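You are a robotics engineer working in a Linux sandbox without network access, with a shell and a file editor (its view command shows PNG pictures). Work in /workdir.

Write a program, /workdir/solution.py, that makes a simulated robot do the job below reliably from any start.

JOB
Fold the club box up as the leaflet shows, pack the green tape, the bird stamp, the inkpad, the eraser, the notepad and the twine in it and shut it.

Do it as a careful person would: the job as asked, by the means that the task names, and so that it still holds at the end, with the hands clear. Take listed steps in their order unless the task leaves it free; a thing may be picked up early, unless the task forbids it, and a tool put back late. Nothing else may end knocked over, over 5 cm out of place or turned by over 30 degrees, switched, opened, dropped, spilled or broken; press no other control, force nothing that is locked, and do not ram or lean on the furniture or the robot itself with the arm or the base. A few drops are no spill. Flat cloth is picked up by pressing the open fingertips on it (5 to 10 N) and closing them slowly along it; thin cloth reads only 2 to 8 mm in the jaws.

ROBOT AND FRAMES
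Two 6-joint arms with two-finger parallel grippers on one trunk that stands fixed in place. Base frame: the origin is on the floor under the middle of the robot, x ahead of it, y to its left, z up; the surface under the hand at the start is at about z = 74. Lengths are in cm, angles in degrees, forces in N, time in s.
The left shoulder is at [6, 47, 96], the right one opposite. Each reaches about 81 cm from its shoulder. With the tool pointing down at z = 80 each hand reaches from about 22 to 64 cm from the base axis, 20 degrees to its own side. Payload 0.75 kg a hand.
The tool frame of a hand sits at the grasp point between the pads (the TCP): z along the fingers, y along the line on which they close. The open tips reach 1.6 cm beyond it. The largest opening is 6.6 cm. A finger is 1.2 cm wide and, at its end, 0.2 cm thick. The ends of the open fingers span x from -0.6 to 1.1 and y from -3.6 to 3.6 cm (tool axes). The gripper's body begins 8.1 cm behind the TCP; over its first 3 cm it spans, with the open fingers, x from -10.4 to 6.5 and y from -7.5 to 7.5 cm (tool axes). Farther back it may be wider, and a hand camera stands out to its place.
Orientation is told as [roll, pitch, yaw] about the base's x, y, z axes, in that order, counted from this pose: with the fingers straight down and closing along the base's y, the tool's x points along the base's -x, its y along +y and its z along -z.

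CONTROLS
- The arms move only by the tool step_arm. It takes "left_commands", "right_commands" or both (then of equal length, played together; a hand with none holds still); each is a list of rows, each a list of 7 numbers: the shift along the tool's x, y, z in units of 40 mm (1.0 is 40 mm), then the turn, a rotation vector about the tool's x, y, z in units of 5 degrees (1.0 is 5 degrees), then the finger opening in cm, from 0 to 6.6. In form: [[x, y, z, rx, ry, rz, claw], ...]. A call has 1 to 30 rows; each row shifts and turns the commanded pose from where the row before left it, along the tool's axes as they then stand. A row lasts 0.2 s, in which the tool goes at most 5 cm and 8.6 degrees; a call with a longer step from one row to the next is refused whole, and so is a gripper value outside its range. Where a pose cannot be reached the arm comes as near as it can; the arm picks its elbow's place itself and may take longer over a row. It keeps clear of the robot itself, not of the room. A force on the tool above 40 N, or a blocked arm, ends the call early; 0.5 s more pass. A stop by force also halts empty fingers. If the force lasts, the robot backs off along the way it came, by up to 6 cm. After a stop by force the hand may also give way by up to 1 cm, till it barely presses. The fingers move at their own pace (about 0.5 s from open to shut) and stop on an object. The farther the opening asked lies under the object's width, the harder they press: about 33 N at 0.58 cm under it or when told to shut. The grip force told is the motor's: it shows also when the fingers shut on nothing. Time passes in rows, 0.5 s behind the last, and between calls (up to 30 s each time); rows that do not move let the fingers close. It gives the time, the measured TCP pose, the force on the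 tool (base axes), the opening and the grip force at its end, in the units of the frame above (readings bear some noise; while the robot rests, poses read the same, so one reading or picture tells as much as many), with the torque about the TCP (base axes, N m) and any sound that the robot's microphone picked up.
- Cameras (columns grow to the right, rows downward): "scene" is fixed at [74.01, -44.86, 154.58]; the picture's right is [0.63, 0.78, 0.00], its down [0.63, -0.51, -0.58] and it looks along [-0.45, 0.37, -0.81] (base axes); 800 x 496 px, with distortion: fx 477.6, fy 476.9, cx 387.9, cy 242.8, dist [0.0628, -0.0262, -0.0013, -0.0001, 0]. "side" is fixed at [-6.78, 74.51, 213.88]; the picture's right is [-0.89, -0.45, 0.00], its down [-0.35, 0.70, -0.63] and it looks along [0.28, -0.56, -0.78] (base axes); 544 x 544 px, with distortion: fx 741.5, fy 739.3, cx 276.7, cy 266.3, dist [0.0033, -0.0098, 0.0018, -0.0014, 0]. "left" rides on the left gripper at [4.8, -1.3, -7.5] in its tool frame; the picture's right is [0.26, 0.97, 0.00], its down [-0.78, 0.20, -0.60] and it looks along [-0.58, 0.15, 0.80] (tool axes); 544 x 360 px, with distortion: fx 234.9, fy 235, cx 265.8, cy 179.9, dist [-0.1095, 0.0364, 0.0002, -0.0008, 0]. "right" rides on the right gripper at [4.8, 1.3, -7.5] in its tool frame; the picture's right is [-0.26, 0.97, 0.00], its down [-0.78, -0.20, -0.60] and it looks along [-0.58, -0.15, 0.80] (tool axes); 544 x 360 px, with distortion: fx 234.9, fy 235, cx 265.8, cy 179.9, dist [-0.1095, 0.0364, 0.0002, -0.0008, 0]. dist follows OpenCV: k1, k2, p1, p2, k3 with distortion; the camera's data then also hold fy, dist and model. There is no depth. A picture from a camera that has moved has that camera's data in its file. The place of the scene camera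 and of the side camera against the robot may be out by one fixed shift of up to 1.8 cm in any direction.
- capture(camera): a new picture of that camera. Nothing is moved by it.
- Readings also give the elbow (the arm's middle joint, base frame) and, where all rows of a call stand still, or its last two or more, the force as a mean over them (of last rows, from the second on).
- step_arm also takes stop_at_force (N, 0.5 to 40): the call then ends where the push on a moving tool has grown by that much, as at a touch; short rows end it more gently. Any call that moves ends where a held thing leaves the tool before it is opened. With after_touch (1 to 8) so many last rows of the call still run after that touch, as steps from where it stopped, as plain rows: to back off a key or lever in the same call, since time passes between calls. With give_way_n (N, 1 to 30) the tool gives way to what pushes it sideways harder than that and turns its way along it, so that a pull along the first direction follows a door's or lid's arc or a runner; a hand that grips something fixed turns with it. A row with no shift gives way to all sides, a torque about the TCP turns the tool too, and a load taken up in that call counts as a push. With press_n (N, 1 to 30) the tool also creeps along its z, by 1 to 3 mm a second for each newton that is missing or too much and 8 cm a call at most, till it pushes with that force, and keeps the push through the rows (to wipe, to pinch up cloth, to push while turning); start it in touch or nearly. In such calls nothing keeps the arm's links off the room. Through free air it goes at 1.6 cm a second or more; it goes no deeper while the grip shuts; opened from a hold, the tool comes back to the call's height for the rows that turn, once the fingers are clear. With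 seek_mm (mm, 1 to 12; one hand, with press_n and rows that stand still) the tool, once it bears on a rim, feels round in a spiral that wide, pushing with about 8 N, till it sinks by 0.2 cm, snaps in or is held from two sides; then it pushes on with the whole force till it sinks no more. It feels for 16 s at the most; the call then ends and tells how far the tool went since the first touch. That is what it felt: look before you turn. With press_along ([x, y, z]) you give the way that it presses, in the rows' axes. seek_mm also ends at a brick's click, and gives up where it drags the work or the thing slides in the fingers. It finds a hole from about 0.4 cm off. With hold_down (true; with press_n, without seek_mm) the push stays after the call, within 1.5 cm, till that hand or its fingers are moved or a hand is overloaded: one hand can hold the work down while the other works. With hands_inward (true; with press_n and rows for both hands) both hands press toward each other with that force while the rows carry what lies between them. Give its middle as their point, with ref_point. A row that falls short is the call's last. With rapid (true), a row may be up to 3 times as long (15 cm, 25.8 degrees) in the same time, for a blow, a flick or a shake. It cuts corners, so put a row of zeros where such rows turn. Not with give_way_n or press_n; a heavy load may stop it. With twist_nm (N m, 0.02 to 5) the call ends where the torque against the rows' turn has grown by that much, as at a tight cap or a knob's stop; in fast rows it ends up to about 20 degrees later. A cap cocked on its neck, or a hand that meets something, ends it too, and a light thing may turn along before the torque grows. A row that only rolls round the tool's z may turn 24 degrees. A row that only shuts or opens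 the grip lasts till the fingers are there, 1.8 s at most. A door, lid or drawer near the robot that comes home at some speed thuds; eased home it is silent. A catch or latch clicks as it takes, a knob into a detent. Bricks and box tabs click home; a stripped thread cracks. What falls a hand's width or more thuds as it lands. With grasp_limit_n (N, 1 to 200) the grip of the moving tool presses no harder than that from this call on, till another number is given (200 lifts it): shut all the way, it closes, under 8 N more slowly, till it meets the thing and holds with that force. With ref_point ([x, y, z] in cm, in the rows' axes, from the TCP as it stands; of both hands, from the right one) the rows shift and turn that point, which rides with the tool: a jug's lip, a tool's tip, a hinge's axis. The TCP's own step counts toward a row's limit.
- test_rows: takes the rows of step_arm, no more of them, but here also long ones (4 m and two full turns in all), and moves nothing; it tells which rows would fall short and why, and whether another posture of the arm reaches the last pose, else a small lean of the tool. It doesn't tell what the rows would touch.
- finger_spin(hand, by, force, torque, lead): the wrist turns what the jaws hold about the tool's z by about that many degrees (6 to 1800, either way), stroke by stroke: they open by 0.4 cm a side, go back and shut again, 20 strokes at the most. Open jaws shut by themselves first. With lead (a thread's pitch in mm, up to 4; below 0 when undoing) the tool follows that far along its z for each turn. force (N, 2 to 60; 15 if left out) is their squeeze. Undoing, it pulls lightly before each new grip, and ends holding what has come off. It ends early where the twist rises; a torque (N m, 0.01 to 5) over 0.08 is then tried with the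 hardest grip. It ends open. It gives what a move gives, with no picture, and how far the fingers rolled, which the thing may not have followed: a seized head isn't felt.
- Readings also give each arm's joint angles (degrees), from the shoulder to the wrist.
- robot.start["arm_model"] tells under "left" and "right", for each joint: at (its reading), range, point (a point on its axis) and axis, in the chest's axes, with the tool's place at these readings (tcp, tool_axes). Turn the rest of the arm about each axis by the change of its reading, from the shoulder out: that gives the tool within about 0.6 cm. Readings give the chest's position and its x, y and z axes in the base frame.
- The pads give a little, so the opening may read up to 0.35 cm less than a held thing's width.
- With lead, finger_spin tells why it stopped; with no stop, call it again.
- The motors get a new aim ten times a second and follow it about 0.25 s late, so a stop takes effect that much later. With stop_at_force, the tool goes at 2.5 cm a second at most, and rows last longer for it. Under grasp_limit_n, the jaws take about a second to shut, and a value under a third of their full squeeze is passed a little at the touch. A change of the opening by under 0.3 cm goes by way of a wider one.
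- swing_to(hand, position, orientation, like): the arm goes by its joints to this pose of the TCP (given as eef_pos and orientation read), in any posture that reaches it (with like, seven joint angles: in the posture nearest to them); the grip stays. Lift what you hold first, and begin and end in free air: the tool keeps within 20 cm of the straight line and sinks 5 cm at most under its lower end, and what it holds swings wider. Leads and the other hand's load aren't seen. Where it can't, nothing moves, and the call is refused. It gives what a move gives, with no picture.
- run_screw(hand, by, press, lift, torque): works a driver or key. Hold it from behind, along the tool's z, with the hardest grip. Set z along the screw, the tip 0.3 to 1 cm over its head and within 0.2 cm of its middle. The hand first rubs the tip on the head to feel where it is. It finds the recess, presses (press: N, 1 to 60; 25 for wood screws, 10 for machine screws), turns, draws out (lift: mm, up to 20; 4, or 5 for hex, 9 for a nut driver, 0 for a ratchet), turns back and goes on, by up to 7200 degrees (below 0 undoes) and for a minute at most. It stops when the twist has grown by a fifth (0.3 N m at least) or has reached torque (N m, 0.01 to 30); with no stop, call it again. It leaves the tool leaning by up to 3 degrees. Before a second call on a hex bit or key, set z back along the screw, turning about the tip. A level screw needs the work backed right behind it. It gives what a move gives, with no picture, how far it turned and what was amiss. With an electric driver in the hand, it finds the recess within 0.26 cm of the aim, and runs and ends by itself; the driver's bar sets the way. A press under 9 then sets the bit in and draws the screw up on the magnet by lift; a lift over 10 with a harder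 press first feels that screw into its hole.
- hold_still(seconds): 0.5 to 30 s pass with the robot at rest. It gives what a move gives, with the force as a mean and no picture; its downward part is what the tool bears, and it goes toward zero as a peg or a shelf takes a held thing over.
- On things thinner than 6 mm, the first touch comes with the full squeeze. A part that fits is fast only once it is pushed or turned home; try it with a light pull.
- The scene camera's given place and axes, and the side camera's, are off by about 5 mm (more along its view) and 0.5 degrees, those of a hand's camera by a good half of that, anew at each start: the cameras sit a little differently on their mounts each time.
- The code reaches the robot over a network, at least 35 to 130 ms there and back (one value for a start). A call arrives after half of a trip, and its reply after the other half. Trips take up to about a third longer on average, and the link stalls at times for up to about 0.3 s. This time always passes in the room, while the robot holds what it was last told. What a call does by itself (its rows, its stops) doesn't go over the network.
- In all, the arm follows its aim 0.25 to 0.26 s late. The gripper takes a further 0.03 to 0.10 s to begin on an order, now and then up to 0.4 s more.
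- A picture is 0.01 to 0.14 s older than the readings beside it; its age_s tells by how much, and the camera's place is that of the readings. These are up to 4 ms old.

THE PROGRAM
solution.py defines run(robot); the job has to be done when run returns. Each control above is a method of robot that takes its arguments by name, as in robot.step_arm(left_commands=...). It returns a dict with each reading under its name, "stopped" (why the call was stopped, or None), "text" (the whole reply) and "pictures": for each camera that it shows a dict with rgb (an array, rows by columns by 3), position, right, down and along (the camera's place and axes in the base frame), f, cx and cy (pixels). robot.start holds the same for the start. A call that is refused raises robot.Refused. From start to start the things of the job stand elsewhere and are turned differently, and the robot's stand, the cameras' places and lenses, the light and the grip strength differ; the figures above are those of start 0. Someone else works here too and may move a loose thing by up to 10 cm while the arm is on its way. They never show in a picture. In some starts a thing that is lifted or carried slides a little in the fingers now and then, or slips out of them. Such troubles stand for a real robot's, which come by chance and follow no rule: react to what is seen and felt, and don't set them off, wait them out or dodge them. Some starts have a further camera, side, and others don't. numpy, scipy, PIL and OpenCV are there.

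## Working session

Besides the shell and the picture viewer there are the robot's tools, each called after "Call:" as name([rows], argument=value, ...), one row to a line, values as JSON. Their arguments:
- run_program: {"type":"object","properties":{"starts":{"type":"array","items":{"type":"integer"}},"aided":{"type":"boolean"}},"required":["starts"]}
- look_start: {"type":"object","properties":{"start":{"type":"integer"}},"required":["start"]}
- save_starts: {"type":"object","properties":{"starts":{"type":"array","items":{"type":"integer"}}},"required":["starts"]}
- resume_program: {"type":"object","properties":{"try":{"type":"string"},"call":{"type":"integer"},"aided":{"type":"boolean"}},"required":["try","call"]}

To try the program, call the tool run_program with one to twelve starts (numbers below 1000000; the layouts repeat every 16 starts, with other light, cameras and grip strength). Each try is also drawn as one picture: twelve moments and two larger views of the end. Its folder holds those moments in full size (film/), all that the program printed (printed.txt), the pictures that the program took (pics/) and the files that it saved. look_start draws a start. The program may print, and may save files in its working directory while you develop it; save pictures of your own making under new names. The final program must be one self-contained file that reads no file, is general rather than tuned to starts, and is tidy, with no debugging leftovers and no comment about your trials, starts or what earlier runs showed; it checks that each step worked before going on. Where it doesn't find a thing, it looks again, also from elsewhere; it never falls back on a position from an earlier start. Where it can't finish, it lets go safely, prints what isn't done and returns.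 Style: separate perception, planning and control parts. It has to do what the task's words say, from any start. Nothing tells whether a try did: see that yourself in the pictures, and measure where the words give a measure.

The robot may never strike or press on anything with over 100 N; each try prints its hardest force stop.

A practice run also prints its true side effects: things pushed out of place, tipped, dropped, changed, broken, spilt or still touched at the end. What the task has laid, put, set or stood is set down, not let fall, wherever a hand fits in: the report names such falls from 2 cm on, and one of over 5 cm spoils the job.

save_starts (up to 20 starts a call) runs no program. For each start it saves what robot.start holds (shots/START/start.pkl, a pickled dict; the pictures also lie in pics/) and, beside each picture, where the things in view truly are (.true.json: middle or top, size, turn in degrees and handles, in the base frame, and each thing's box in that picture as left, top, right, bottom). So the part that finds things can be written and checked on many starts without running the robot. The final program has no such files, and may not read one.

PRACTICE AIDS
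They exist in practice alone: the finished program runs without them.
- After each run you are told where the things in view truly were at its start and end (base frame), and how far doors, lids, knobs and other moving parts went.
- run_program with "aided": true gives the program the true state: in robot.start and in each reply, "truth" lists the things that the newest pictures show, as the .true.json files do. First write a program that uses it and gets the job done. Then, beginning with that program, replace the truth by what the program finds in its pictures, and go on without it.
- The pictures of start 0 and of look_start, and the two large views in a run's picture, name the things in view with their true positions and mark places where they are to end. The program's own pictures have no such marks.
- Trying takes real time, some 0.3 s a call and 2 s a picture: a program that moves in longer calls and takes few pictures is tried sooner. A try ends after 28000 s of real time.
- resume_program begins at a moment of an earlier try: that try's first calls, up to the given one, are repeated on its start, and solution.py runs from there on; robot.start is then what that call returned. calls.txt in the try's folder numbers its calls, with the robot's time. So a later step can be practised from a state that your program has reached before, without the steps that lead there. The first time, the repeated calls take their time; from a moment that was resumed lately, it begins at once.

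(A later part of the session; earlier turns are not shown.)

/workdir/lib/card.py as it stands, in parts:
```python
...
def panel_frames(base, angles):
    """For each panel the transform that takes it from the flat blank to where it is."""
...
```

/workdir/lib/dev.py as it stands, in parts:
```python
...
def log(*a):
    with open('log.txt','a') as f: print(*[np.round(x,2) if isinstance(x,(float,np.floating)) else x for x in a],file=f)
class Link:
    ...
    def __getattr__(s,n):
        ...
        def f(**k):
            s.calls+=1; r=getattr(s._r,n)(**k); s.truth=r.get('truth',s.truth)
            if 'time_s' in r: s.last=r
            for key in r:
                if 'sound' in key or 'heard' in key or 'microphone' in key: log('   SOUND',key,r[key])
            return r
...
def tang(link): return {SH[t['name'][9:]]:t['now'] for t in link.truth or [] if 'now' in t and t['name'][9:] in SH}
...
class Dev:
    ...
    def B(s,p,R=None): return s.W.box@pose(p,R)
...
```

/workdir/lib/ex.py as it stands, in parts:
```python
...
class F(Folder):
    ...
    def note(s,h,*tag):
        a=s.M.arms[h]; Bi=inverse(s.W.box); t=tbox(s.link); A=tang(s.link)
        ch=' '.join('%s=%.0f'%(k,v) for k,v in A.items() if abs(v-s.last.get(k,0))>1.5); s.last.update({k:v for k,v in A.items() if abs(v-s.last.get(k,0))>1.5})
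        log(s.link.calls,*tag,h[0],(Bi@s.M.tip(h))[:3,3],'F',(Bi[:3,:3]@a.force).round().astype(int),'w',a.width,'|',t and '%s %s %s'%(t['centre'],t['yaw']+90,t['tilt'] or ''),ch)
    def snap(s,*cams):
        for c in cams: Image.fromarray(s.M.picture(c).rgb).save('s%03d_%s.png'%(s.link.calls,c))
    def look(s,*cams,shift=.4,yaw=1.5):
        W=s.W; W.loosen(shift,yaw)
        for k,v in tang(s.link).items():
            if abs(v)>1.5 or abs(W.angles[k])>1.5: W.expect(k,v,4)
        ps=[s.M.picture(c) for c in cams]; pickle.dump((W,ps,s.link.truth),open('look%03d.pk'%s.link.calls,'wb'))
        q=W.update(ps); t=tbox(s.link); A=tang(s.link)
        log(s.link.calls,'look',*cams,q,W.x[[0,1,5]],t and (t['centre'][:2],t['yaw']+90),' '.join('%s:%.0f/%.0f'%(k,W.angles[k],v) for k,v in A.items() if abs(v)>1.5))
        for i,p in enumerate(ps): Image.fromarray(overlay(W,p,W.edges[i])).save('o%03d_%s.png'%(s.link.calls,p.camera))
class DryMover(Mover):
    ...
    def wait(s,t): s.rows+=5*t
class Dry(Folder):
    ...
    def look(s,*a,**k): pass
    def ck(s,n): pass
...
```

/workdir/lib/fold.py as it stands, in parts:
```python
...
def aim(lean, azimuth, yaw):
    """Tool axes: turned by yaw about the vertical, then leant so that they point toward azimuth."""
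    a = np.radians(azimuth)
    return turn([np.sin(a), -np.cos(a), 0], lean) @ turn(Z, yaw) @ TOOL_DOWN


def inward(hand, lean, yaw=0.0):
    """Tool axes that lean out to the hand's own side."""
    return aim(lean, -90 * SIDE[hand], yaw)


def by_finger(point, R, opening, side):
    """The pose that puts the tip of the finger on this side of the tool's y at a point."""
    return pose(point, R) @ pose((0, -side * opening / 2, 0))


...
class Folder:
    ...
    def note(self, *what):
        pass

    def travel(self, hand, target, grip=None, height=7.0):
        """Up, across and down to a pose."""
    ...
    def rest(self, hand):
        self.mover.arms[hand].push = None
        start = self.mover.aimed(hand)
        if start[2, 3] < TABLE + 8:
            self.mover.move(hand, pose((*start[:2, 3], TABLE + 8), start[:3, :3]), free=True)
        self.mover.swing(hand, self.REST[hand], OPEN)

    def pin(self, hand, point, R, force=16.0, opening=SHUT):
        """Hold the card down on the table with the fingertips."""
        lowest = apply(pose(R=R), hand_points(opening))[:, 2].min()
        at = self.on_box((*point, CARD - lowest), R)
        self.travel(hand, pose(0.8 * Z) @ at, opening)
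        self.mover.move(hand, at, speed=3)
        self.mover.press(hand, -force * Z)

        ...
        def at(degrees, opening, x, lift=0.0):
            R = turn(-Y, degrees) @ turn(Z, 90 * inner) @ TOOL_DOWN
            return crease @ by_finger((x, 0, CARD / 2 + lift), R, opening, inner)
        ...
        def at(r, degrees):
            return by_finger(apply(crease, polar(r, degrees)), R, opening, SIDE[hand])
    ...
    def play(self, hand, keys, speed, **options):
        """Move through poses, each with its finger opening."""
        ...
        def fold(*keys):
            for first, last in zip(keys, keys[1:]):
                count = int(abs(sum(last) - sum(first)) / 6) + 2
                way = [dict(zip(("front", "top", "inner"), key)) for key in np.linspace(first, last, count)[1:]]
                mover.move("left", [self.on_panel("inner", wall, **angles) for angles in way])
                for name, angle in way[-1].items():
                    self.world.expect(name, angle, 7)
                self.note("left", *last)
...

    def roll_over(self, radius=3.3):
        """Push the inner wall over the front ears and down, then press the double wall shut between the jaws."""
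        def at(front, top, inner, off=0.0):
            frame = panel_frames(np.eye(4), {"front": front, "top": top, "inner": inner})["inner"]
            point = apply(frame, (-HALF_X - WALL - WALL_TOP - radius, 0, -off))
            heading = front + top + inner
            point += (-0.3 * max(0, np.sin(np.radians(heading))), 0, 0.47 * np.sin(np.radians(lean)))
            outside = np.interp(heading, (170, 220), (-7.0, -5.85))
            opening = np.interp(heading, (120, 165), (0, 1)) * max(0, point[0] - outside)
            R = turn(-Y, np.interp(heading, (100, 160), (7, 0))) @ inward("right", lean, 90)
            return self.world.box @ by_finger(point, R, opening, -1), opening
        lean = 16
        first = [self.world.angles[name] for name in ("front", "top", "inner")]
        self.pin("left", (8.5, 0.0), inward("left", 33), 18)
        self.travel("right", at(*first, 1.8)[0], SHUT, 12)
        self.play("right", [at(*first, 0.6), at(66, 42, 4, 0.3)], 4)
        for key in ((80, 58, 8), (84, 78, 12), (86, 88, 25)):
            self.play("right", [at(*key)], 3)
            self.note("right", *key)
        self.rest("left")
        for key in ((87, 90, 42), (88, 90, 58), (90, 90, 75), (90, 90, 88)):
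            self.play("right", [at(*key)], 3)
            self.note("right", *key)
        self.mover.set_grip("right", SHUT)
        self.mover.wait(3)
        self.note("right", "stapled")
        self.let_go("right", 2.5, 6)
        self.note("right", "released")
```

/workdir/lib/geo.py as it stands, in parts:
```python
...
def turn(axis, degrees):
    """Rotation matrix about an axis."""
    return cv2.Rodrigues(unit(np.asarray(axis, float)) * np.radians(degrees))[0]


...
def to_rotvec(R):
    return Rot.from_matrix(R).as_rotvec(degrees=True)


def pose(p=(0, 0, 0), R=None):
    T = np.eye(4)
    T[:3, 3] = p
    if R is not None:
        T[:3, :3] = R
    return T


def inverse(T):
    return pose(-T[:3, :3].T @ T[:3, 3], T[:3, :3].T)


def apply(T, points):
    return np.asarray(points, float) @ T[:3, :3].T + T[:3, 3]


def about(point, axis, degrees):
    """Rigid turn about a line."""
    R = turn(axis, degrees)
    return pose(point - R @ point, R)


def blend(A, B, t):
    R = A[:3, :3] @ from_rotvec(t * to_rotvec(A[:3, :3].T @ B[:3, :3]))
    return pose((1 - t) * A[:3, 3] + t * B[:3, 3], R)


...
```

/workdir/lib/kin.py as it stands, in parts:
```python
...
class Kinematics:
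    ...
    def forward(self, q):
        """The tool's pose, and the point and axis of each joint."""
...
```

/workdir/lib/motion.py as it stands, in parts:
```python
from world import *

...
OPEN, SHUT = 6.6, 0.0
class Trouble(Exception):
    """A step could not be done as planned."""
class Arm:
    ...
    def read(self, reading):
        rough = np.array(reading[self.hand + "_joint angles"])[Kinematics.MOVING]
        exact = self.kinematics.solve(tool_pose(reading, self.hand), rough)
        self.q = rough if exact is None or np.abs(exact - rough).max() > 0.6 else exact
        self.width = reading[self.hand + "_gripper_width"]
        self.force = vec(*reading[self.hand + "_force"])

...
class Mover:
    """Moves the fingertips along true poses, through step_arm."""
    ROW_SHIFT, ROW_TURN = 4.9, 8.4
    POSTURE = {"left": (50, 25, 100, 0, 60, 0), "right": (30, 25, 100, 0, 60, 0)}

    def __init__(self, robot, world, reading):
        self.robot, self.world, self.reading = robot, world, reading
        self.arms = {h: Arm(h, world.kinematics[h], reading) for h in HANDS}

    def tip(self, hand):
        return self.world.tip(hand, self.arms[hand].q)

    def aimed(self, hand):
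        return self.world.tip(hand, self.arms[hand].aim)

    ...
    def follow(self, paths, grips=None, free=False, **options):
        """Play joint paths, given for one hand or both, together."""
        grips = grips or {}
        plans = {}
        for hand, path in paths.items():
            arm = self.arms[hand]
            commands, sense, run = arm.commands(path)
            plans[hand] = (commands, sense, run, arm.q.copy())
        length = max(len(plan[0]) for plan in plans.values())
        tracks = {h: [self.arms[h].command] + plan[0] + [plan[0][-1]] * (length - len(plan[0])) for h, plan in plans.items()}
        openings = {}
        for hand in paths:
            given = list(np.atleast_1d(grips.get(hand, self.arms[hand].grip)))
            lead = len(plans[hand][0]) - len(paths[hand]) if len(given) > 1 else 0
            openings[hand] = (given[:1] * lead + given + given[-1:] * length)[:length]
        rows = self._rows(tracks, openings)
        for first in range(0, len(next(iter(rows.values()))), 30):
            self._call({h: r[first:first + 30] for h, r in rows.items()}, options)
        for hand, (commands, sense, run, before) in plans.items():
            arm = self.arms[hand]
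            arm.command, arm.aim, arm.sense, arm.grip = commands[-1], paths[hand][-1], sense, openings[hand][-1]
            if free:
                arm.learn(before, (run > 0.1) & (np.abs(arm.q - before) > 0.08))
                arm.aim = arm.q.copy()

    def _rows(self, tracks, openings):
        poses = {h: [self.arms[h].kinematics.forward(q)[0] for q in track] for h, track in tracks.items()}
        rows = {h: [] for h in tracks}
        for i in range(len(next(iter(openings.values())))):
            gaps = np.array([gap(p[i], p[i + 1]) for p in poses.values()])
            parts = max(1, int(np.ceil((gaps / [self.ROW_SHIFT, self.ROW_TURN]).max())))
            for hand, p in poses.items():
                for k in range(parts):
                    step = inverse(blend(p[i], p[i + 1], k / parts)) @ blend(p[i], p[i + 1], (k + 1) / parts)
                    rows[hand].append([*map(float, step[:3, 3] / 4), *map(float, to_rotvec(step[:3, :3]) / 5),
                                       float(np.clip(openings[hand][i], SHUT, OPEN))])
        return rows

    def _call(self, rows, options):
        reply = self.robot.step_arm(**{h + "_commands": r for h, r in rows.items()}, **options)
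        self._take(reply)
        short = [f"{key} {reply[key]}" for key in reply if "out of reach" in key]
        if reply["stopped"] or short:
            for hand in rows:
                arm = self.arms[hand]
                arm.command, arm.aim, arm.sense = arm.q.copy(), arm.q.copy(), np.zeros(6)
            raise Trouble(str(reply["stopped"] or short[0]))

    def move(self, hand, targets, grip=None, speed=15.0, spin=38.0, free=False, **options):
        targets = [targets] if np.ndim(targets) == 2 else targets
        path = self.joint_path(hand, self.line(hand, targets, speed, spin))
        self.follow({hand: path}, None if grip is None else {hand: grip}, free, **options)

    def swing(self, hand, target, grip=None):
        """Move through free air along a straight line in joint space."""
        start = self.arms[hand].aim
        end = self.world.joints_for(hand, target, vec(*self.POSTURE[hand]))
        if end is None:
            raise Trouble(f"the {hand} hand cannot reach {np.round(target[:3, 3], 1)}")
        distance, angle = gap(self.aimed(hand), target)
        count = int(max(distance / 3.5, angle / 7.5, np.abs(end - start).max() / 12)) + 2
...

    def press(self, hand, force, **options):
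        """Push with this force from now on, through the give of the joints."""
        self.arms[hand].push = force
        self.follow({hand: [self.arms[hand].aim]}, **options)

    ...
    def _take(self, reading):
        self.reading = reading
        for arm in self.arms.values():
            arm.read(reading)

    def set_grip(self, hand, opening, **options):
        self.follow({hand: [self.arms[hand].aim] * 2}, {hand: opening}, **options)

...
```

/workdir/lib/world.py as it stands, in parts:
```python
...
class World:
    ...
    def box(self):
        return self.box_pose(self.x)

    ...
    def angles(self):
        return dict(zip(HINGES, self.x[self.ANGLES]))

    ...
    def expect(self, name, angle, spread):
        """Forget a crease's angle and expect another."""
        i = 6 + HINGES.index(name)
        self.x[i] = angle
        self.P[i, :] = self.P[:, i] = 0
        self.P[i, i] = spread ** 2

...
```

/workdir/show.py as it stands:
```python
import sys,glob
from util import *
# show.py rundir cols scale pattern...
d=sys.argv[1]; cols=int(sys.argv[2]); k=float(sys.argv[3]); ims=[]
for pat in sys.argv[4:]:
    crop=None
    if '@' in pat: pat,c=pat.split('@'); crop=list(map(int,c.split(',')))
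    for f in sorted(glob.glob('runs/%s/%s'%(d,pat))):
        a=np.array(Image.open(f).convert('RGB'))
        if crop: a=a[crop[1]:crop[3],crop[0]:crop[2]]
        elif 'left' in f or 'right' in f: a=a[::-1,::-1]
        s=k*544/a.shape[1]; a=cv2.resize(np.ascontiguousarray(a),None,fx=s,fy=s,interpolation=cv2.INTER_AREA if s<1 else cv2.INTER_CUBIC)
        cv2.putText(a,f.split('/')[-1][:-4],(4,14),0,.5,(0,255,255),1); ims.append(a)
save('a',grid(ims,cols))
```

```bash
cd /workdir; cat runs/028*/log.txt | cut -c1-300
```

```text
216 pinched r [5.4  5.93 2.42] F [-5 -8  4] w 0.17 | [34.8, -6.6, 74.1] -5.0  back ear+=87 side+=85 front ear+=87 back ear-=88
217 tipped r [5.67 5.91 2.48] F [ 6  3 -7] w 0.17 | [35.0, -8.7, 79.8] -5.0 29 side+=89
225 pinched l [-13.66   7.33  -0.06] F [2 0 3] w 0.2 | [35.0, -8.5, 79.5] -5.0 32 side+=87 back=3 inner=2 top=2 front=-2
226 45 10 10 l [-10.75   7.24   6.21] F [-7  7  1] w 0.2 | [35.3, -8.5, 79.4] -4.0 33 back ear+=89 side+=85 back=6 inner=15 top=18 front=32
227 96 12 8 l [-4.    7.43  8.3 ] F [-6  7  3] w 0.2 | [35.4, -8.4, 79.4] -4.0 33 front ear+=89 back=4 inner=12 top=20 front=85
228 96 35 3 l [-2.81  7.53  7.58] F [-2  6  3] w 0.2 | [35.3, -8.4, 79.4] -5.0 33 inner=15 top=31 front=90
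229 92 62 0 l [-2.2   7.54  6.47] F [3 3 5] w 0.17 | [35.2, -8.4, 79.4] -5.0 33 top=54 front=87
230 held l [-2.23  7.53  6.33] F [1 5 6] w 0.17 | [35.2, -8.4, 79.4] -5.0 33 inner=12 top=58
231 52 30 0 l [-9.02  7.49  7.22] F [ 5 -6  1] w 0.2 | [35.2, -8.5, 79.6] -4.0 32 front ear+=87 back=2 inner=3 top=35 front=46
233 out l [-8.96 13.39  6.72] F [ 5 -6  0] w 3.0 | [35.1, -8.6, 79.7] -4.0 32 
236 down r [5.63 4.39 6.88] F [ 5  8 -3] w 1.98 | [35.3, -6.8, 74.1] -4.0  back ear+=87 back=0 inner=1
242 look scene left right 0.9 [35.26 -6.89 -3.72] ([35.3, -6.8], -4.0) side-:85/82 side+:84/85 front ear-:88/87
CK d 242
254 80 58 8 r [-4.56  0.14  7.07] F [-5 -5  3] w 2.02 | [35.3, -6.8, 74.1] -4.0  inner=4 top=42 front=90 front ear-=94
255 84 78 12 r [-4.64  0.18  5.66] F [-6 -8  9] w 4.6 | [35.3, -6.8, 74.1] -4.0  top=62 inner=14 front ear-=100 front ear+=102
256 86 88 25 r [-4.19  0.32  4.43] F [-3 -5 10] w 4.12 | [35.3, -6.8, 74.1] -4.0  top=83 inner=16 front ear+=98
259 87 90 42 r [-4.09  0.35  3.44] F [-2  0 11] w 3.25 | [35.2, -6.8, 74.1] -4.0  top=99 inner=18 front ear-=94 front ear+=94 side-=91 side+=91
260 88 90 58 r [-4.29  0.4   2.87] F [ 1  0 11] w 2.67 | [35.3, -6.8, 74.1] -4.0  inner=36
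ERR [('run', 63), ('run', 8), ('roll_over', 260), ('play', 184), ('follow', 119), ('_call', 148)] motion.Trouble: stopped in row 3 (right hand): the held thing left the tool; the commanded pose is now the measured one
```

```bash
cd /workdir; python - <<'E'
s=open('lib/motion.py').read()
old=s[s.index("        rows = self._rows(tracks, openings)"):s.index("        for hand, (commands, sense, run, before) in plans")]
new='''        self._play(tracks, openings, options)
'''
s=s.replace(old,new)
old=s[s.index("    def _rows("):s.index("    def move(")]
new='''    def _rows(self, tracks, openings):
        """The rows for step_arm, and for each the step of the tracks that it belongs to."""
        poses = {h: [self.arms[h].kinematics.forward(q)[0] for q in track] for h, track in tracks.items()}
        rows, owners = {h: [] for h in tracks}, []
        for i in range(len(next(iter(openings.values())))):
            gaps = np.array([gap(p[i], p[i + 1]) for p in poses.values()])
            parts = max(1, int(np.ceil((gaps / [self.ROW_SHIFT, self.ROW_TURN]).max())))
            owners += [i] * parts
            for hand, p in poses.items():
                for k in range(parts):
                    step = inverse(blend(p[i], p[i + 1], k / parts)) @ blend(p[i], p[i + 1], (k + 1) / parts)
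                    rows[hand].append([*map(float, step[:3, 3] / 4), *map(float, to_rotvec(step[:3, :3]) / 5),
                                       float(np.clip(openings[hand][i], SHUT, OPEN))])
        return rows, owners

    def _play(self, tracks, openings, options, retries=3):
        """Send the rows. Card that merely slips from between open jaws does not end the move."""
        rows, owners = self._rows(tracks, openings)
        for first in range(0, len(owners), 30):
            reply = self.robot.step_arm(**{h + "_commands": r[first:first + 30] for h, r in rows.items()}, **options)
            self._take(reply)
            why = reply["stopped"] or next((key for key in reply if "out of reach" in key), None)
            if not why:
                continue
            for hand in tracks:
                arm = self.arms[hand]
                arm.command, arm.aim, arm.sense, arm.load = arm.q.copy(), arm.q.copy(), np.zeros(6), None
            row = re.search(r"row (\\d+)", why)
            if "left the tool" not in why or not retries or self.carrying:
                raise Trouble(why)
            step = owners[min(len(owners) - 1, first + (int(row.group(1)) - 1 if row else 0))]
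            return self._play({h: [self.arms[h].q] + track[step + 1:] for h, track in tracks.items()},
                              {h: o[step:] for h, o in openings.items()}, options, retries - 1)

'''
s=s.replace(old,new).replace("from world import *","import re\nfrom world import *").replace("    ROW_SHIFT, ROW_TURN = 4.9, 8.4\n","    ROW_SHIFT, ROW_TURN = 4.9, 8.4\n    carrying = False\n")
open('lib/motion.py','w').write(s)
s=open('lib/dev.py').read()
s=s.replace("            for key in r:\n","            if r.get('stopped') or any('out of reach' in key for key in r): log('   STOP',s.calls,[l[:260] for l in r['text'].split('\\n') if 'stop' in l or 'reach' in l or 'note' in l])\n            for key in r:\n")
open('lib/dev.py','w').write(s)
E
cat > solution.py <<'E'
import sys; sys.path[:0]=['/workdir/lib']
from ex import *
@guard
def run(robot):
    f=F(robot,'028_start5/d'); M=f.M; B=f.on_box; W=f.W
    f.roll_over(); f.rest('right'); f.look('scene','left','right')
    f.ck('e')
E
```

```text
(no output)
```

Call:
resume_program(try="028_start5", call=242, aided=true)

```text
start 5: the program ran to its end; ended at 460 s after 30 calls; force stops 0; side effects: none; picture: runs/029_start5/film.png
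truly, at the start (base frame, cm): club box middle [34.8, -8.9, 74.1], turned -97.0 degrees; green tape middle [51.4, 9.8, 74.9], turned 176.0 degrees; club box inside top [34.9, -8.9, 74.3], turned -97.0 degrees; bird stamp middle [48.2, -32.4, 75.0], turned -174.0 degrees; inkpad middle [33.7, -33.4, 74.9], turned -136.0 degrees; eraser middle [32.4, 21.2, 74.8], turned -60.0 degrees; notepad middle [61.3, 8.1, 74.8], turned -108.0 degrees; twine middle [30.8, -27.5, 75.0], turned -108.0 degrees; club box left side middle [36.1, 2.4, 74.1], turned to 0.0 degrees (shut 90.0, open 0.0); club box left front ear middle [28.0, 3.4, 74.1], turned to -0.0 degrees (shut 90.0, open 0.0); club box right back ear middle [41.2, -21.2, 74.1], turned to 0.0 degrees (shut 90.0, open 0.0); club box left back ear middle [43.9, 1.5, 74.1], turned to 0.0 degrees (shut 90.0, open 0.0); club box right lid wing middle [49.0, -21.0, 74.1], turned to 0.0 degrees (shut 90.0, open 0.0); club box right side middle [33.4, -20.3, 74.1], turned to 0.0 degrees (shut 90.0, open 0.0); club box front wall middle [26.9, -8.0, 74.1], turned to -0.0 degrees (shut 90.0, open 0.0); club box wall top middle [24.3, -7.7, 74.1], turned to -0.0 degrees (shut 90.0, open 0.0)
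truly, at the end (base frame, cm): club box middle [35.2, -8.8, 74.1], turned -94.0 degrees; green tape middle [51.4, 9.8, 74.9], turned 176.0 degrees; club box inside top [35.4, -8.9, 74.3], turned -94.0 degrees; bird stamp middle [48.2, -32.4, 75.0], turned -174.0 degrees; inkpad middle [33.7, -33.4, 74.9], turned -136.0 degrees; eraser middle [32.4, 21.2, 74.8], turned -60.0 degrees; notepad middle [61.3, 8.1, 74.8], turned -108.0 degrees; twine middle [30.8, -27.5, 75.0], turned -108.0 degrees; purple bead middle [34.9, 31.3, 76.1], turned -90.0 degrees; club box right side middle [34.6, -18.2, 76.4], turned to 84.8 degrees (shut 90.0, open 0.0); gold spacer middle [39.9, 31.3, 75.7], turned -90.0 degrees; end ball middle [34.9, 36.0, 76.0], turned -90.0 degrees; dotted bead middle [44.9, 31.3, 76.2], turned -90.0 degrees; club box right front ear middle [29.4, -15.0, 76.7], turned to 87.4 degrees (shut 90.0, open 0.0); club box right back ear middle [40.2, -16.0, 76.6], turned to 86.8 degrees (shut 90.0, open 0.0); bead board middle [39.9, 36.0, 74.9], turned -90.0 degrees
truly, parts that move: club box left side turns from 90 (shut) to 0 (open) degrees: 0 at the start, 0 to 90.5 on the way, 85.7 at the end; club box left front ear turns from 90 (shut) to 0 (open) degrees: -0 at the start, -0 to 102.4 on the way, 87.2 at the end; club box right back ear turns from 90 (shut) to 0 (open) degrees: 0 at the start, 0 to 87.6 on the way, 86.8 at the end; club box left back ear turns from 90 (shut) to 0 (open) degrees: 0 at the start, 0 to 88.9 on the way, 85.8 at the end; club box right lid wing turns from 90 (shut) to 0 (open) degrees: 0 at the start, 0 to 1.5 on the way, 1.4 at the end; club box right side turns from 90 (shut) to 0 (open) degrees: 0 at the start, 0 to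 90.6 on the way, 84.8 at the end; club box front wall turns from 90 (shut) to 0 (open) degrees: -0 at the start, -2.5 to 91.3 on the way, 52.1 at the end; club box wall top turns from 90 (shut) to 0 (open) degrees: -0 at the start, -0 to 98.6 on the way, 55.7 at the end
```

```bash
cd /workdir; cat runs/029*/log.txt | cut -c1-400
```

```text
254 80 58 8 r [-4.62  0.01  7.  ] F [-6 -6  2] w 2.02 | [35.3, -6.9, 74.1] -4.0  inner=4 top=41 front=90 back ear+=87 back ear-=88 front ear-=93
255 84 78 12 r [-4.69  0.1   5.62] F [-6 -9 10] w 4.6 | [35.3, -6.9, 74.1] -4.0  top=62 inner=14 front=91 front ear-=100 front ear+=102
256 86 88 25 r [-4.27  0.2   4.33] F [-5 -6 11] w 4.12 | [35.3, -6.9, 74.1] -4.0  top=86 front ear+=98
259 87 90 42 r [-4.12  0.25  3.36] F [-1  0 10] w 3.23 | [35.1, -6.9, 74.1] -4.0  top=98 inner=21 front ear-=93 front ear+=93 side-=90 side+=90
260 88 90 58 r [-4.35  0.33  2.79] F [ 0  1 11] w 2.65 | [35.2, -6.9, 74.1] -4.0  inner=38
   STOP 261 ['stopped in row 3 (right hand): the held thing left the tool; the commanded pose is now the measured one']
262 90 90 75 r [-4.62  0.32  2.47] F [ 0 -3  9] w 1.8 | [35.4, -6.9, 74.1] -5.0  inner=60 front=89 front ear-=90 front ear+=90
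263 90 90 88 r [-4.81  0.36  2.48] F [ 6  6 -1] w 1.68 | [35.3, -6.9, 74.1] -4.0  top=95 inner=64
265 stapled r [-4.9   0.35  2.51] F [ 5  4 -2] w 1.65 | [35.2, -6.9, 74.2] -4.0  
267 released r [-5.43 -1.85  7.65] F [ 4  5 -3] w 2.48 | [35.2, -8.8, 74.1] -4.0  inner=36 top=56 front=52 front ear-=87 front ear+=87 side-=85 side+=86
272 look scene left right 0.81 [35.21 -8.92 -3.72] ([35.2, -8.8], -4.0) side-:88/85 front ear-:87/87 back ear-:88/87
CK e 272
```

```bash
cd /workdir; python - <<'E'
s=open('lib/fold.py').read()
old=s[s.index("        for key in ((87, 90, 42)"):]
new='''        for key in ((87, 90, 42), (88, 90, 55)):
            self.play("right", [at(*key)], 3)
            self.note("right", *key)
'''
s=s.replace(old,new)
open('lib/fold.py','w').write(s)
s=open('lib/ex.py').read()
s=s.replace("'w',a.width,'|'","'w',a.width,s.M.reading.get(h+'_grip_force'),'|'")
open('lib/ex.py','w').write(s)
E
cat > solution.py <<'E'
import sys; sys.path[:0]=['/workdir/lib']
from ex import *
@guard
def run(robot):
    f=F(robot,'028_start5/d'); M=f.M; B=f.on_box; W=f.W
    f.roll_over()
    R=inward('right',16,90)
    M.move('right',B((-4.3,0,1.0),R),3.1,speed=3); f.note('right','low')
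    f.ck('e')
    for k in ('front','top','inner'): W.expect(k,tang(f.link)[k],2)
    M.swing('left',B((2,9,6.5),aim(35,-130,-60))); f.snap('left')
    M.move('right',B((-4.9,0,1.0),R),1.9,speed=2); f.note('right','half'); f.snap('left')
    M.move('right',B((-5.3,0,1.0),R),0,speed=2); M.wait(1); f.note('right','shut'); f.snap('left','right')
    f.ck('f')
E
```

```text
(no output)
```

Call:
resume_program(try="028_start5", call=242, aided=true)

```text
start 5: the program ran to its end; ended at 451 s after 27 calls; force stops 0; side effects: club box front is still touched; club box inner is still touched; picture: runs/030_start5/film.png
truly, at the start (base frame, cm): club box middle [34.8, -8.9, 74.1], turned -97.0 degrees; green tape middle [51.4, 9.8, 74.9], turned 176.0 degrees; club box inside top [34.9, -8.9, 74.3], turned -97.0 degrees; bird stamp middle [48.2, -32.4, 75.0], turned -174.0 degrees; inkpad middle [33.7, -33.4, 74.9], turned -136.0 degrees; eraser middle [32.4, 21.2, 74.8], turned -60.0 degrees; notepad middle [61.3, 8.1, 74.8], turned -108.0 degrees; twine middle [30.8, -27.5, 75.0], turned -108.0 degrees; club box left side middle [36.1, 2.4, 74.1], turned to 0.0 degrees (shut 90.0, open 0.0); club box left front ear middle [28.0, 3.4, 74.1], turned to -0.0 degrees (shut 90.0, open 0.0); club box right back ear middle [41.2, -21.2, 74.1], turned to 0.0 degrees (shut 90.0, open 0.0); club box left back ear middle [43.9, 1.5, 74.1], turned to 0.0 degrees (shut 90.0, open 0.0); club box right lid wing middle [49.0, -21.0, 74.1], turned to 0.0 degrees (shut 90.0, open 0.0); club box right side middle [33.4, -20.3, 74.1], turned to 0.0 degrees (shut 90.0, open 0.0); club box front wall middle [26.9, -8.0, 74.1], turned to -0.0 degrees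 (shut 90.0, open 0.0); club box wall top middle [24.3, -7.7, 74.1], turned to -0.0 degrees (shut 90.0, open 0.0)
truly, at the end (base frame, cm): club box middle [35.2, -7.1, 74.2], turned -95.0 degrees; green tape middle [51.4, 9.8, 74.9], turned 176.0 degrees; club box inside top [35.3, -7.1, 74.3], turned -95.0 degrees; bird stamp middle [48.2, -32.4, 75.0], turned -174.0 degrees; inkpad middle [33.7, -33.4, 74.9], turned -136.0 degrees; eraser middle [32.4, 21.2, 74.8], turned -60.0 degrees; notepad middle [61.3, 8.1, 74.8], turned -108.0 degrees; twine middle [30.8, -27.5, 75.0], turned -108.0 degrees; club box wall top middle [29.8, -6.7, 78.7], turned to 92.5 degrees (shut 90.0, open 0.0); club box inner wall middle [30.9, -6.8, 76.6], turned to 67.8 degrees (shut 90.0, open 0.0); club box front wall middle [29.5, -6.6, 76.5], turned to 88.6 degrees (shut 90.0, open 0.0); club box left side middle [35.9, 2.0, 76.4], turned to 89.9 degrees (shut 90.0, open 0.0); club box left back ear middle [41.2, -0.9, 76.4], turned to 86.1 degrees (shut 90.0, open 0.0); club box left front ear middle [30.4, -0.4, 76.5], turned to 89.5 degrees (shut 90.0, open 0.0); club box right front ear middle [29.4, -12.9, 76.5], turned to 89.5 degrees (shut 90.0, open 0.0); club box right side middle [34.5, -16.2, 76.4], turned to 89.9 degrees (shut 90.0, open 0.0)
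truly, parts that move: club box left side turns from 90 (shut) to 0 (open) degrees: 0 at the start, 0 to 90.3 on the way, 89.9 at the end; club box left front ear turns from 90 (shut) to 0 (open) degrees: -0 at the start, -0 to 102.1 on the way, 89.5 at the end; club box right back ear turns from 90 (shut) to 0 (open) degrees: 0 at the start, 0 to 87.5 on the way, 87.5 at the end; club box left back ear turns from 90 (shut) to 0 (open) degrees: 0 at the start, 0 to 86.6 on the way, 86.1 at the end; club box right lid wing turns from 90 (shut) to 0 (open) degrees: 0 at the start, 0 to 1.5 on the way, 1.4 at the end; club box right side turns from 90 (shut) to 0 (open) degrees: 0 at the start, 0 to 90.3 on the way, 89.9 at the end; club box front wall turns from 90 (shut) to 0 (open) degrees: -0 at the start, -0 to 91.3 on the way, 88.6 at the end; club box wall top turns from 90 (shut) to 0 (open) degrees: -0 at the start, -0 to 97.9 on the way, 92.5 at the end
```

```bash
cd /workdir; cat runs/030*/log.txt | cut -c1-400; python show.py 030_start5 2 1.3 's*.png'
```

```text
253 80 58 8 r [-4.69  0.08  6.92] F [-5 -7  3] w 2.02 0.1 | [35.4, -7.1, 74.1] -4.0  inner=3 top=41 front=90 back ear+=87 back ear-=88 front ear-=93
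254 84 78 12 r [-4.74  0.14  5.65] F [-5 -6  9] w 4.6 0.1 | [35.4, -7.1, 74.1] -4.0  top=62 inner=13 front=91 front ear+=102 front ear-=100
255 86 88 25 r [-4.28  0.26  4.48] F [-5 -8 12] w 4.1 0.0 | [35.4, -7.1, 74.1] -4.0  top=67 inner=36 front ear+=100 front ear-=98
258 87 90 42 r [-4.14  0.2   3.11] F [1 3 8] w 3.23 0.5 | [35.1, -7.1, 74.1] -4.0  top=91 inner=34 front ear+=94 front ear-=94 side+=90 side-=90
   STOP 259 ['stopped in row 3 (right hand): the held thing left the tool; the commanded pose is now the measured one']
260 88 90 55 r [-4.46  0.27  2.62] F [-1 -1  5] w 2.58 5.0 | [35.1, -7.0, 74.1] -4.0  top=98 inner=43 front ear+=91 front ear-=91
261 low r [-4.3   0.51  2.03] F [-5 -7  9] w 3.2 3.4 | [35.0, -6.9, 74.1] -4.0  front=90
CK e 261
264 half r [-4.42  0.34  1.92] F [ 5  8 -1] w 2.02 9.2 | [35.4, -7.1, 74.1] -4.0  inner=60
267 shut r [-4.79  0.36  2.  ] F [ 4  3 -2] w 1.82 31.0 | [35.2, -7.1, 74.2] -5.0  top=93 inner=67
CK f 269
```

View /workdir/v/a.png

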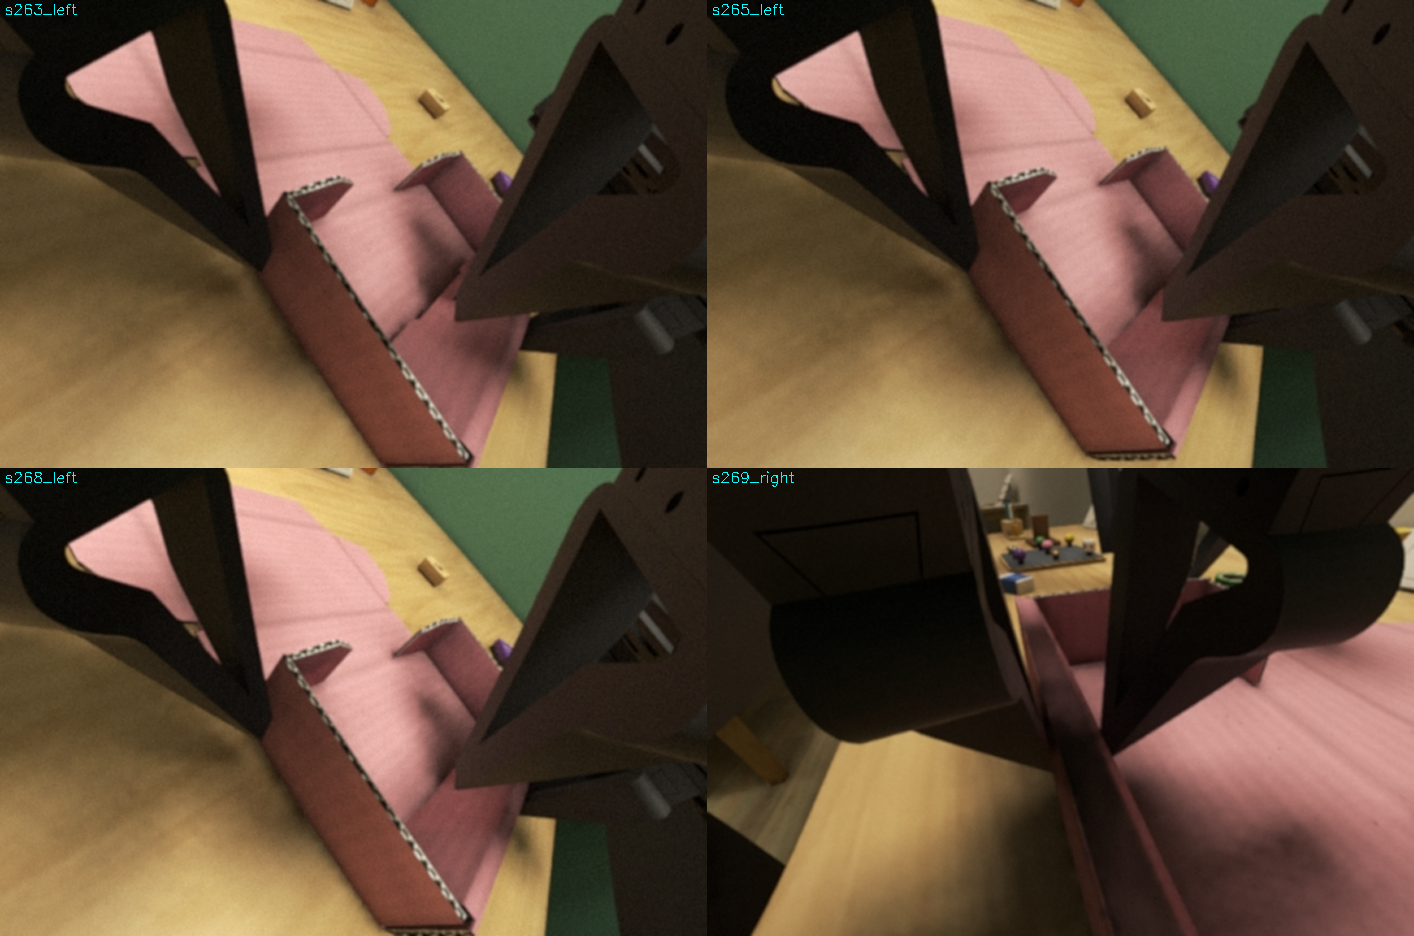

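```bash
cd /workdir; python - <<'E'
s=open('lib/motion.py').read()
s=s.replace('''    def press(self, hand''','''    def insist(self, hand, target, grip=None, within=0.15, force=22.0, speed=3.0):
        """Move against card, and aim beyond the pose by what the soft joints fall short."""
        beyond = target.copy()
        for _ in range(4):
            self.move(hand, beyond, grip, speed)
            short = target[:3, 3] - self.tip(hand)[:3, 3]
            if np.linalg.norm(short) < within or np.linalg.norm(self.arms[hand].force) > force:
                break
            beyond[:3, 3] += short * min(1.0, 0.5 / np.linalg.norm(short))

    def press(self, hand''')
open('lib/motion.py','w').write(s)
E
cat > solution.py <<'E'
import sys; sys.path[:0]=['/workdir/lib']
from ex import *
@guard
def run(robot):
    f=F(robot,'030_start5/e'); M=f.M; B=f.on_box; W=f.W
    R=turn(Y,3)@inward('right',10,90)
    M.insist('right',B((-4.3,0.3,0.85),R),3.2); f.note('right','low')
    f.ck('g')
    M.move('right',pose(-.6*X)@M.aimed('right'),1.9,speed=2); f.note('right','half')
    M.set_grip('right',0); M.wait(1); f.note('right','shut')
    for k in range(2):
        M.set_grip('right',M.arms['right'].width+.3); f.note('right','ease')
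        M.set_grip('right',0); M.wait(1); f.note('right','shut')
    T=M.aimed('right')
    for a in (-5,-10,4,-10,0):
        M.move('right',about(T[:3,3],W.box[:3,1],a)@T); f.note('right','rock',a)
'''
E
sed -i "s/^'''$//" solution.py
```

```text
(no output)
```

Call:
resume_program(try="030_start5", call=261, aided=true)

```text
start 5: the program ran to its end; ended at 468 s after 17 calls; force stops 0; side effects: club box front is still touched; club box inner is still touched; picture: runs/031_start5/film.png
truly, at the start (base frame, cm): club box middle [34.8, -8.9, 74.1], turned -97.0 degrees; green tape middle [51.4, 9.8, 74.9], turned 176.0 degrees; club box inside top [34.9, -8.9, 74.3], turned -97.0 degrees; bird stamp middle [48.2, -32.4, 75.0], turned -174.0 degrees; inkpad middle [33.7, -33.4, 74.9], turned -136.0 degrees; eraser middle [32.4, 21.2, 74.8], turned -60.0 degrees; notepad middle [61.3, 8.1, 74.8], turned -108.0 degrees; twine middle [30.8, -27.5, 75.0], turned -108.0 degrees; club box left side middle [36.1, 2.4, 74.1], turned to 0.0 degrees (shut 90.0, open 0.0); club box left front ear middle [28.0, 3.4, 74.1], turned to -0.0 degrees (shut 90.0, open 0.0); club box right back ear middle [41.2, -21.2, 74.1], turned to 0.0 degrees (shut 90.0, open 0.0); club box left back ear middle [43.9, 1.5, 74.1], turned to 0.0 degrees (shut 90.0, open 0.0); club box right lid wing middle [49.0, -21.0, 74.1], turned to 0.0 degrees (shut 90.0, open 0.0); club box right side middle [33.4, -20.3, 74.1], turned to 0.0 degrees (shut 90.0, open 0.0); club box front wall middle [26.9, -8.0, 74.1], turned to -0.0 degrees (shut 90.0, open 0.0); club box wall top middle [24.3, -7.7, 74.1], turned to -0.0 degrees (shut 90.0, open 0.0)
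truly, at the end (base frame, cm): club box middle [36.4, -6.4, 74.1], turned -93.0 degrees; green tape middle [51.4, 9.8, 74.9], turned 176.0 degrees; club box inside top [36.6, -6.4, 74.3], turned -93.0 degrees; bird stamp middle [48.2, -32.4, 75.0], turned -174.0 degrees; inkpad middle [33.7, -33.4, 74.9], turned -136.0 degrees; eraser middle [32.4, 21.2, 74.8], turned -60.0 degrees; notepad middle [61.3, 8.1, 74.8], turned -108.0 degrees; twine middle [30.8, -27.5, 75.0], turned -108.0 degrees; club box wall top middle [30.8, -6.0, 79.0], turned to 2.9 degrees (shut 90.0, open 0.0); club box front wall middle [30.8, -6.0, 76.4], turned to 90.4 degrees (shut 90.0, open 0.0); club box inner wall middle [31.2, -6.1, 81.5], turned to 8.0 degrees (shut 90.0, open 0.0); club box left front ear middle [31.5, 0.4, 76.7], turned to 90.0 degrees (shut 90.0, open 0.0); club box right front ear middle [30.7, -12.6, 76.7], turned to 90.0 degrees (shut 90.0, open 0.0); club box left side middle [37.0, 3.0, 76.4], turned to 84.6 degrees (shut 90.0, open 0.0); club box right side middle [35.8, -15.8, 76.4], turned to 83.9 degrees (shut 90.0, open 0.0); club box left back ear middle [42.3, 0.1, 76.6], turned to 85.4 degrees (shut 90.0, open 0.0)
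truly, parts that move: club box left side turns from 90 (shut) to 0 (open) degrees: 0 at the start, 0 to 90.3 on the way, 84.6 at the end; club box left front ear turns from 90 (shut) to 0 (open) degrees: -0 at the start, -0 to 103.8 on the way, 90 at the end; club box right back ear turns from 90 (shut) to 0 (open) degrees: 0 at the start, 0 to 87.5 on the way, 87.5 at the end; club box left back ear turns from 90 (shut) to 0 (open) degrees: 0 at the start, 0 to 86.6 on the way, 85.4 at the end; club box right lid wing turns from 90 (shut) to 0 (open) degrees: 0 at the start, 0 to 1.5 on the way, 1.4 at the end; club box right side turns from 90 (shut) to 0 (open) degrees: 0 at the start, 0 to 90.3 on the way, 83.9 at the end; club box front wall turns from 90 (shut) to 0 (open) degrees: -0 at the start, -0 to 91.4 on the way, 90.4 at the end; club box wall top turns from 90 (shut) to 0 (open) degrees: -0 at the start, -0 to 97.9 on the way, 2.9 at the end
```

```bash
cd /workdir; cat runs/031*/log.txt | cut -c1-400
```

```text
264 low r [-4.2   0.35  0.93] F [-1 -1 -5] w 3.25 0.0 | [37.6, -7.1, 74.2] -5.0  front=54 top=56 inner=23 front ear+=87 front ear-=87 side+=86 side-=85 back ear+=86
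CK g 264
265 half r [-4.71  0.42  1.34] F [ 3  3 -2] w 1.75 4.1 | [37.4, -7.0, 74.1] -5.0  front=60 top=44 inner=19
267 shut r [-4.48  0.58  1.85] F [ 0 -1 -1] w 0.2 33.2 | [36.3, -6.7, 74.2] -4.0  front=90 top=8 inner=3 front ear+=90 front ear-=90
268 ease r [-4.54  0.64  1.94] F [ 2  3 -1] w 0.53 3.2 | [36.6, -6.7, 74.2] -4.0  front=82 top=16 inner=10
270 shut r [-4.54  0.62  1.94] F [3 4 0] w 0.2 32.8 | [36.2, -6.6, 74.2] -3.0  front=90 top=6 inner=5
271 ease r [-4.52  0.66  2.08] F [-2 -2 -1] w 0.53 3.3 | [36.7, -6.6, 74.2] -4.0  top=15 front=81 inner=10 front ear-=88
273 shut r [-4.5   0.67  2.08] F [3 3 1] w 0.2 33.1 | [36.3, -6.5, 74.1] -3.0  top=5 front=90 inner=6 front ear-=90
274 rock -5 r [-4.52  0.82  2.09] F [1 2 5] w 0.2 33.2 | [36.4, -6.4, 74.1] -3.0  front=87
275 rock -10 r [-4.67  0.84  2.06] F [1 4 2] w 0.2 33.3 | [36.4, -6.4, 74.2] -3.0  top=4 front=82 front ear-=88
276 rock 4 r [-4.38  0.86  2.09] F [-3 -7 14] w 0.23 32.4 | [36.4, -6.4, 74.1] -3.0  top=7 front=91 inner=8 front ear+=104 front ear-=101
277 rock -10 r [-4.66  0.84  2.06] F [2 7 3] w 0.2 33.5 | [36.4, -6.4, 74.1] -3.0  top=2 front=82 front ear+=88 front ear-=88
278 rock 0 r [-4.41  0.88  2.09] F [-2 -3 10] w 0.2 33.0 | [36.4, -6.4, 74.1] -3.0  front=90 front ear-=90
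```

```bash
cd /workdir; python - <<'E'
s=open('lib/fold.py').read()
old=s[s.index("    def roll_over"):]
new='''    def roll_over(self, along=-5.0, lean=14):
        """Push the inner wall over the front ears and down, then press the double wall shut between the jaws."""
        def at(front, top, inner, off=0.0):
            heading = front + top + inner
            radius = np.interp(heading, (200, 245), (3.3, 3.9))
            frame = panel_frames(np.eye(4), {"front": front, "top": top, "inner": inner})["inner"]
            point = apply(frame, (-HALF_X - WALL - WALL_TOP - radius, along, -off))
            point += (-0.3 * max(0, np.sin(np.radians(heading))), 0, 0.47 * np.sin(np.radians(lean)))
            opening = np.interp(heading, (120, 165), (0, 1)) * max(0, point[0] + 6.6)
            R = turn(-Y, np.interp(heading, (100, 160), (7, 0))) @ inward("right", lean, 90)
            return self.world.box @ by_finger(point, R, opening, -1), opening
        first = [self.world.angles[name] for name in ("front", "top", "inner")]
        self.pin("left", (8.5, 1.0), inward("left", 30), 18)
        self.travel("right", at(*first, 1.8)[0], SHUT, 12)
        self.play("right", [at(*first, 0.6), at(66, 42, 4, 0.3)], 4)
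        for key in ((80, 58, 8), (84, 78, 12), (86, 88, 25), (87, 92, 40), (88, 94, 52), (89, 94, 62)):
            self.play("right", [at(*key)], 3)
            self.note("right", *key)
        self.mover.insist("right", *at(89, 94, 62), force=16)
        self.note("right", "low")
'''
s=s.replace(old,new)
open('lib/fold.py','w').write(s)
E
cat > solution.py <<'E'
import sys; sys.path[:0]=['/workdir/lib']
from ex import *
@guard
def run(robot):
    f=F(robot,'028_start5/d'); M=f.M; B=f.on_box; W=f.W
    f.roll_over()
    f.ck('e')
    f.rest('left'); f.note('right','unpinned')
    M.set_grip('right',0); M.wait(1); f.note('right','shut')
    for k in range(1):
        M.set_grip('right',M.arms['right'].width+.1); f.note('right','ease')
        M.set_grip('right',0); M.wait(1); f.note('right','shut')
    f.ck('f')
    T=M.aimed('right')
    for a in (-5,-10,3,-10,0):
        M.move('right',about(T[:3,3],W.box[:3,1],a)@T); f.note('right','rock',a)
E
```

```text
(no output)
```

Call:
resume_program(try="028_start5", call=242, aided=true)

```text
start 5: the program ran to its end; ended at 462 s after 33 calls; force stops 0; side effects: club box front is still touched; club box inner is still touched; picture: runs/032_start5/film.png
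truly, at the start (base frame, cm): club box middle [34.8, -8.9, 74.1], turned -97.0 degrees; green tape middle [51.4, 9.8, 74.9], turned 176.0 degrees; club box inside top [34.9, -8.9, 74.3], turned -97.0 degrees; bird stamp middle [48.2, -32.4, 75.0], turned -174.0 degrees; inkpad middle [33.7, -33.4, 74.9], turned -136.0 degrees; eraser middle [32.4, 21.2, 74.8], turned -60.0 degrees; notepad middle [61.3, 8.1, 74.8], turned -108.0 degrees; twine middle [30.8, -27.5, 75.0], turned -108.0 degrees; club box left side middle [36.1, 2.4, 74.1], turned to 0.0 degrees (shut 90.0, open 0.0); club box left front ear middle [28.0, 3.4, 74.1], turned to -0.0 degrees (shut 90.0, open 0.0); club box right back ear middle [41.2, -21.2, 74.1], turned to 0.0 degrees (shut 90.0, open 0.0); club box left back ear middle [43.9, 1.5, 74.1], turned to 0.0 degrees (shut 90.0, open 0.0); club box right lid wing middle [49.0, -21.0, 74.1], turned to 0.0 degrees (shut 90.0, open 0.0); club box right side middle [33.4, -20.3, 74.1], turned to 0.0 degrees (shut 90.0, open 0.0); club box front wall middle [26.9, -8.0, 74.1], turned to -0.0 degrees (shut 90.0, open 0.0); club box wall top middle [24.3, -7.7, 74.1], turned to -0.0 degrees (shut 90.0, open 0.0)
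truly, at the end (base frame, cm): club box middle [34.8, -6.9, 74.3], turned -94.0 degrees; green tape middle [51.4, 9.8, 74.9], turned 176.0 degrees; club box inside top [35.0, -6.9, 74.5], turned -94.0 degrees; bird stamp middle [48.2, -32.4, 75.0], turned -174.0 degrees; inkpad middle [33.7, -33.4, 74.9], turned -136.0 degrees; eraser middle [32.4, 21.2, 74.8], turned -60.0 degrees; notepad middle [61.3, 8.1, 74.8], turned -108.0 degrees; twine middle [30.8, -27.5, 75.0], turned -108.0 degrees; club box right front ear middle [29.1, -12.8, 76.7], turned to 89.6 degrees (shut 90.0, open 0.0); club box front wall middle [29.1, -6.5, 76.6], turned to 90.0 degrees (shut 90.0, open 0.0); club box inner wall middle [29.8, -6.5, 76.8], turned to 109.9 degrees (shut 90.0, open 0.0); club box wall top middle [29.5, -6.5, 78.9], turned to 70.2 degrees (shut 90.0, open 0.0); club box right side middle [34.2, -16.0, 76.7], turned to 88.8 degrees (shut 90.0, open 0.0); club box right back ear middle [39.8, -13.8, 76.7], turned to 86.7 degrees (shut 90.0, open 0.0); club box left front ear middle [29.9, -0.2, 76.6], turned to 89.6 degrees (shut 90.0, open 0.0); club box back wall middle [42.7, -7.4, 74.4], turned to -0.4 degrees (shut 90.0, open 0.0)
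truly, parts that move: club box left side turns from 90 (shut) to 0 (open) degrees: 0 at the start, 0 to 84.9 on the way, 84.9 at the end; club box left front ear turns from 90 (shut) to 0 (open) degrees: -0 at the start, -0 to 89.8 on the way, 89.6 at the end; club box right back ear turns from 90 (shut) to 0 (open) degrees: 0 at the start, 0 to 87.5 on the way, 86.7 at the end; club box left back ear turns from 90 (shut) to 0 (open) degrees: 0 at the start, 0 to 86.6 on the way, 86.4 at the end; club box right lid wing turns from 90 (shut) to 0 (open) degrees: 0 at the start, 0 to 1.5 on the way, 1.4 at the end; club box right side turns from 90 (shut) to 0 (open) degrees: 0 at the start, 0 to 90 on the way, 88.8 at the end; club box front wall turns from 90 (shut) to 0 (open) degrees: -0 at the start, -0 to 91.4 on the way, 90 at the end; club box wall top turns from 90 (shut) to 0 (open) degrees: -0 at the start, -0 to 97.3 on the way, 70.2 at the end
```

```bash
cd /workdir; cat runs/032*/log.txt | cut -c1-400
```

```text
254 80 58 8 r [-4.47 -4.89  6.89] F [-5 -5  3] w 1.8 0.1 | [35.4, -6.9, 74.1] -4.0  inner=3 back ear+=87 front ear-=95 top=41 front=91 side-=82
255 84 78 12 r [-4.49 -4.83  5.51] F [-5 -7  9] w 4.28 0.0 | [35.4, -6.9, 74.1] -4.0  front ear-=100 top=61 inner=18
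256 86 88 25 r [-4.36 -4.7   4.14] F [-2  1  9] w 4.3 0.1 | [35.4, -6.9, 74.1] -4.0  front ear-=97 inner=51 side-=86
257 87 92 40 r [-4.31 -4.77  2.73] F [2 2 6] w 4.12 0.4 | [35.4, -6.9, 74.1] -4.0  front ear-=91 top=83 inner=49 front=89 side-=88
258 88 94 52 r [-4.33 -4.88  1.87] F [3 2 5] w 3.75 0.9 | [35.4, -6.9, 74.1] -4.0  front ear-=90 inner=52 top=92
259 89 94 62 r [-4.54 -4.9   1.37] F [4 0 7] w 3.3 1.5 | [35.4, -6.9, 74.1] -4.0  inner=56 top=97 side-=90
263 low r [-4.91 -4.93  1.12] F [5 2 8] w 3.33 1.1 | [35.3, -6.9, 74.1] -4.0  inner=61
CK e 263
265 unpinned r [-5.69 -5.33  0.37] F [1 0 3] w 3.05 6.0 | [33.7, -6.8, 74.2] -4.0  top=91 back ear-=87 front ear+=90
267 shut r [-5.77 -5.31  0.32] F [0 0 4] w 0.85 25.0 | [34.6, -6.8, 74.2] -3.0  inner=109 top=71
268 ease r [-5.78 -5.33  0.32] F [-1 -1 -1] w 0.9 5.8 | [34.6, -6.8, 74.2] -4.0  
270 shut r [-5.78 -5.33  0.34] F [ 0 -1  0] w 0.82 33.4 | [34.6, -6.8, 74.2] -4.0  
CK f 270
271 rock -5 r [-5.64 -5.28  0.61] F [ 4  5 -5] w 0.82 32.6 | [34.8, -6.8, 74.9] -4.0 5 
272 rock -10 r [-5.68 -5.35  0.63] F [ 3  5 -6] w 0.82 33.1 | [34.7, -6.9, 75.3] -4.0 10 
273 rock 3 r [-5.55 -5.09  0.65] F [-4 -5  3] w 0.82 32.4 | [34.9, -6.6, 74.3] -3.0 2 front=90
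274 rock -10 r [-5.63 -5.31  0.54] F [ 3  6 -6] w 0.82 32.9 | [34.8, -6.9, 75.2] -4.0 10 
275 rock 0 r [-5.62 -5.29  0.6 ] F [-3 -4  1] w 0.82 33.6 | [34.8, -6.9, 74.3] -4.0  
```

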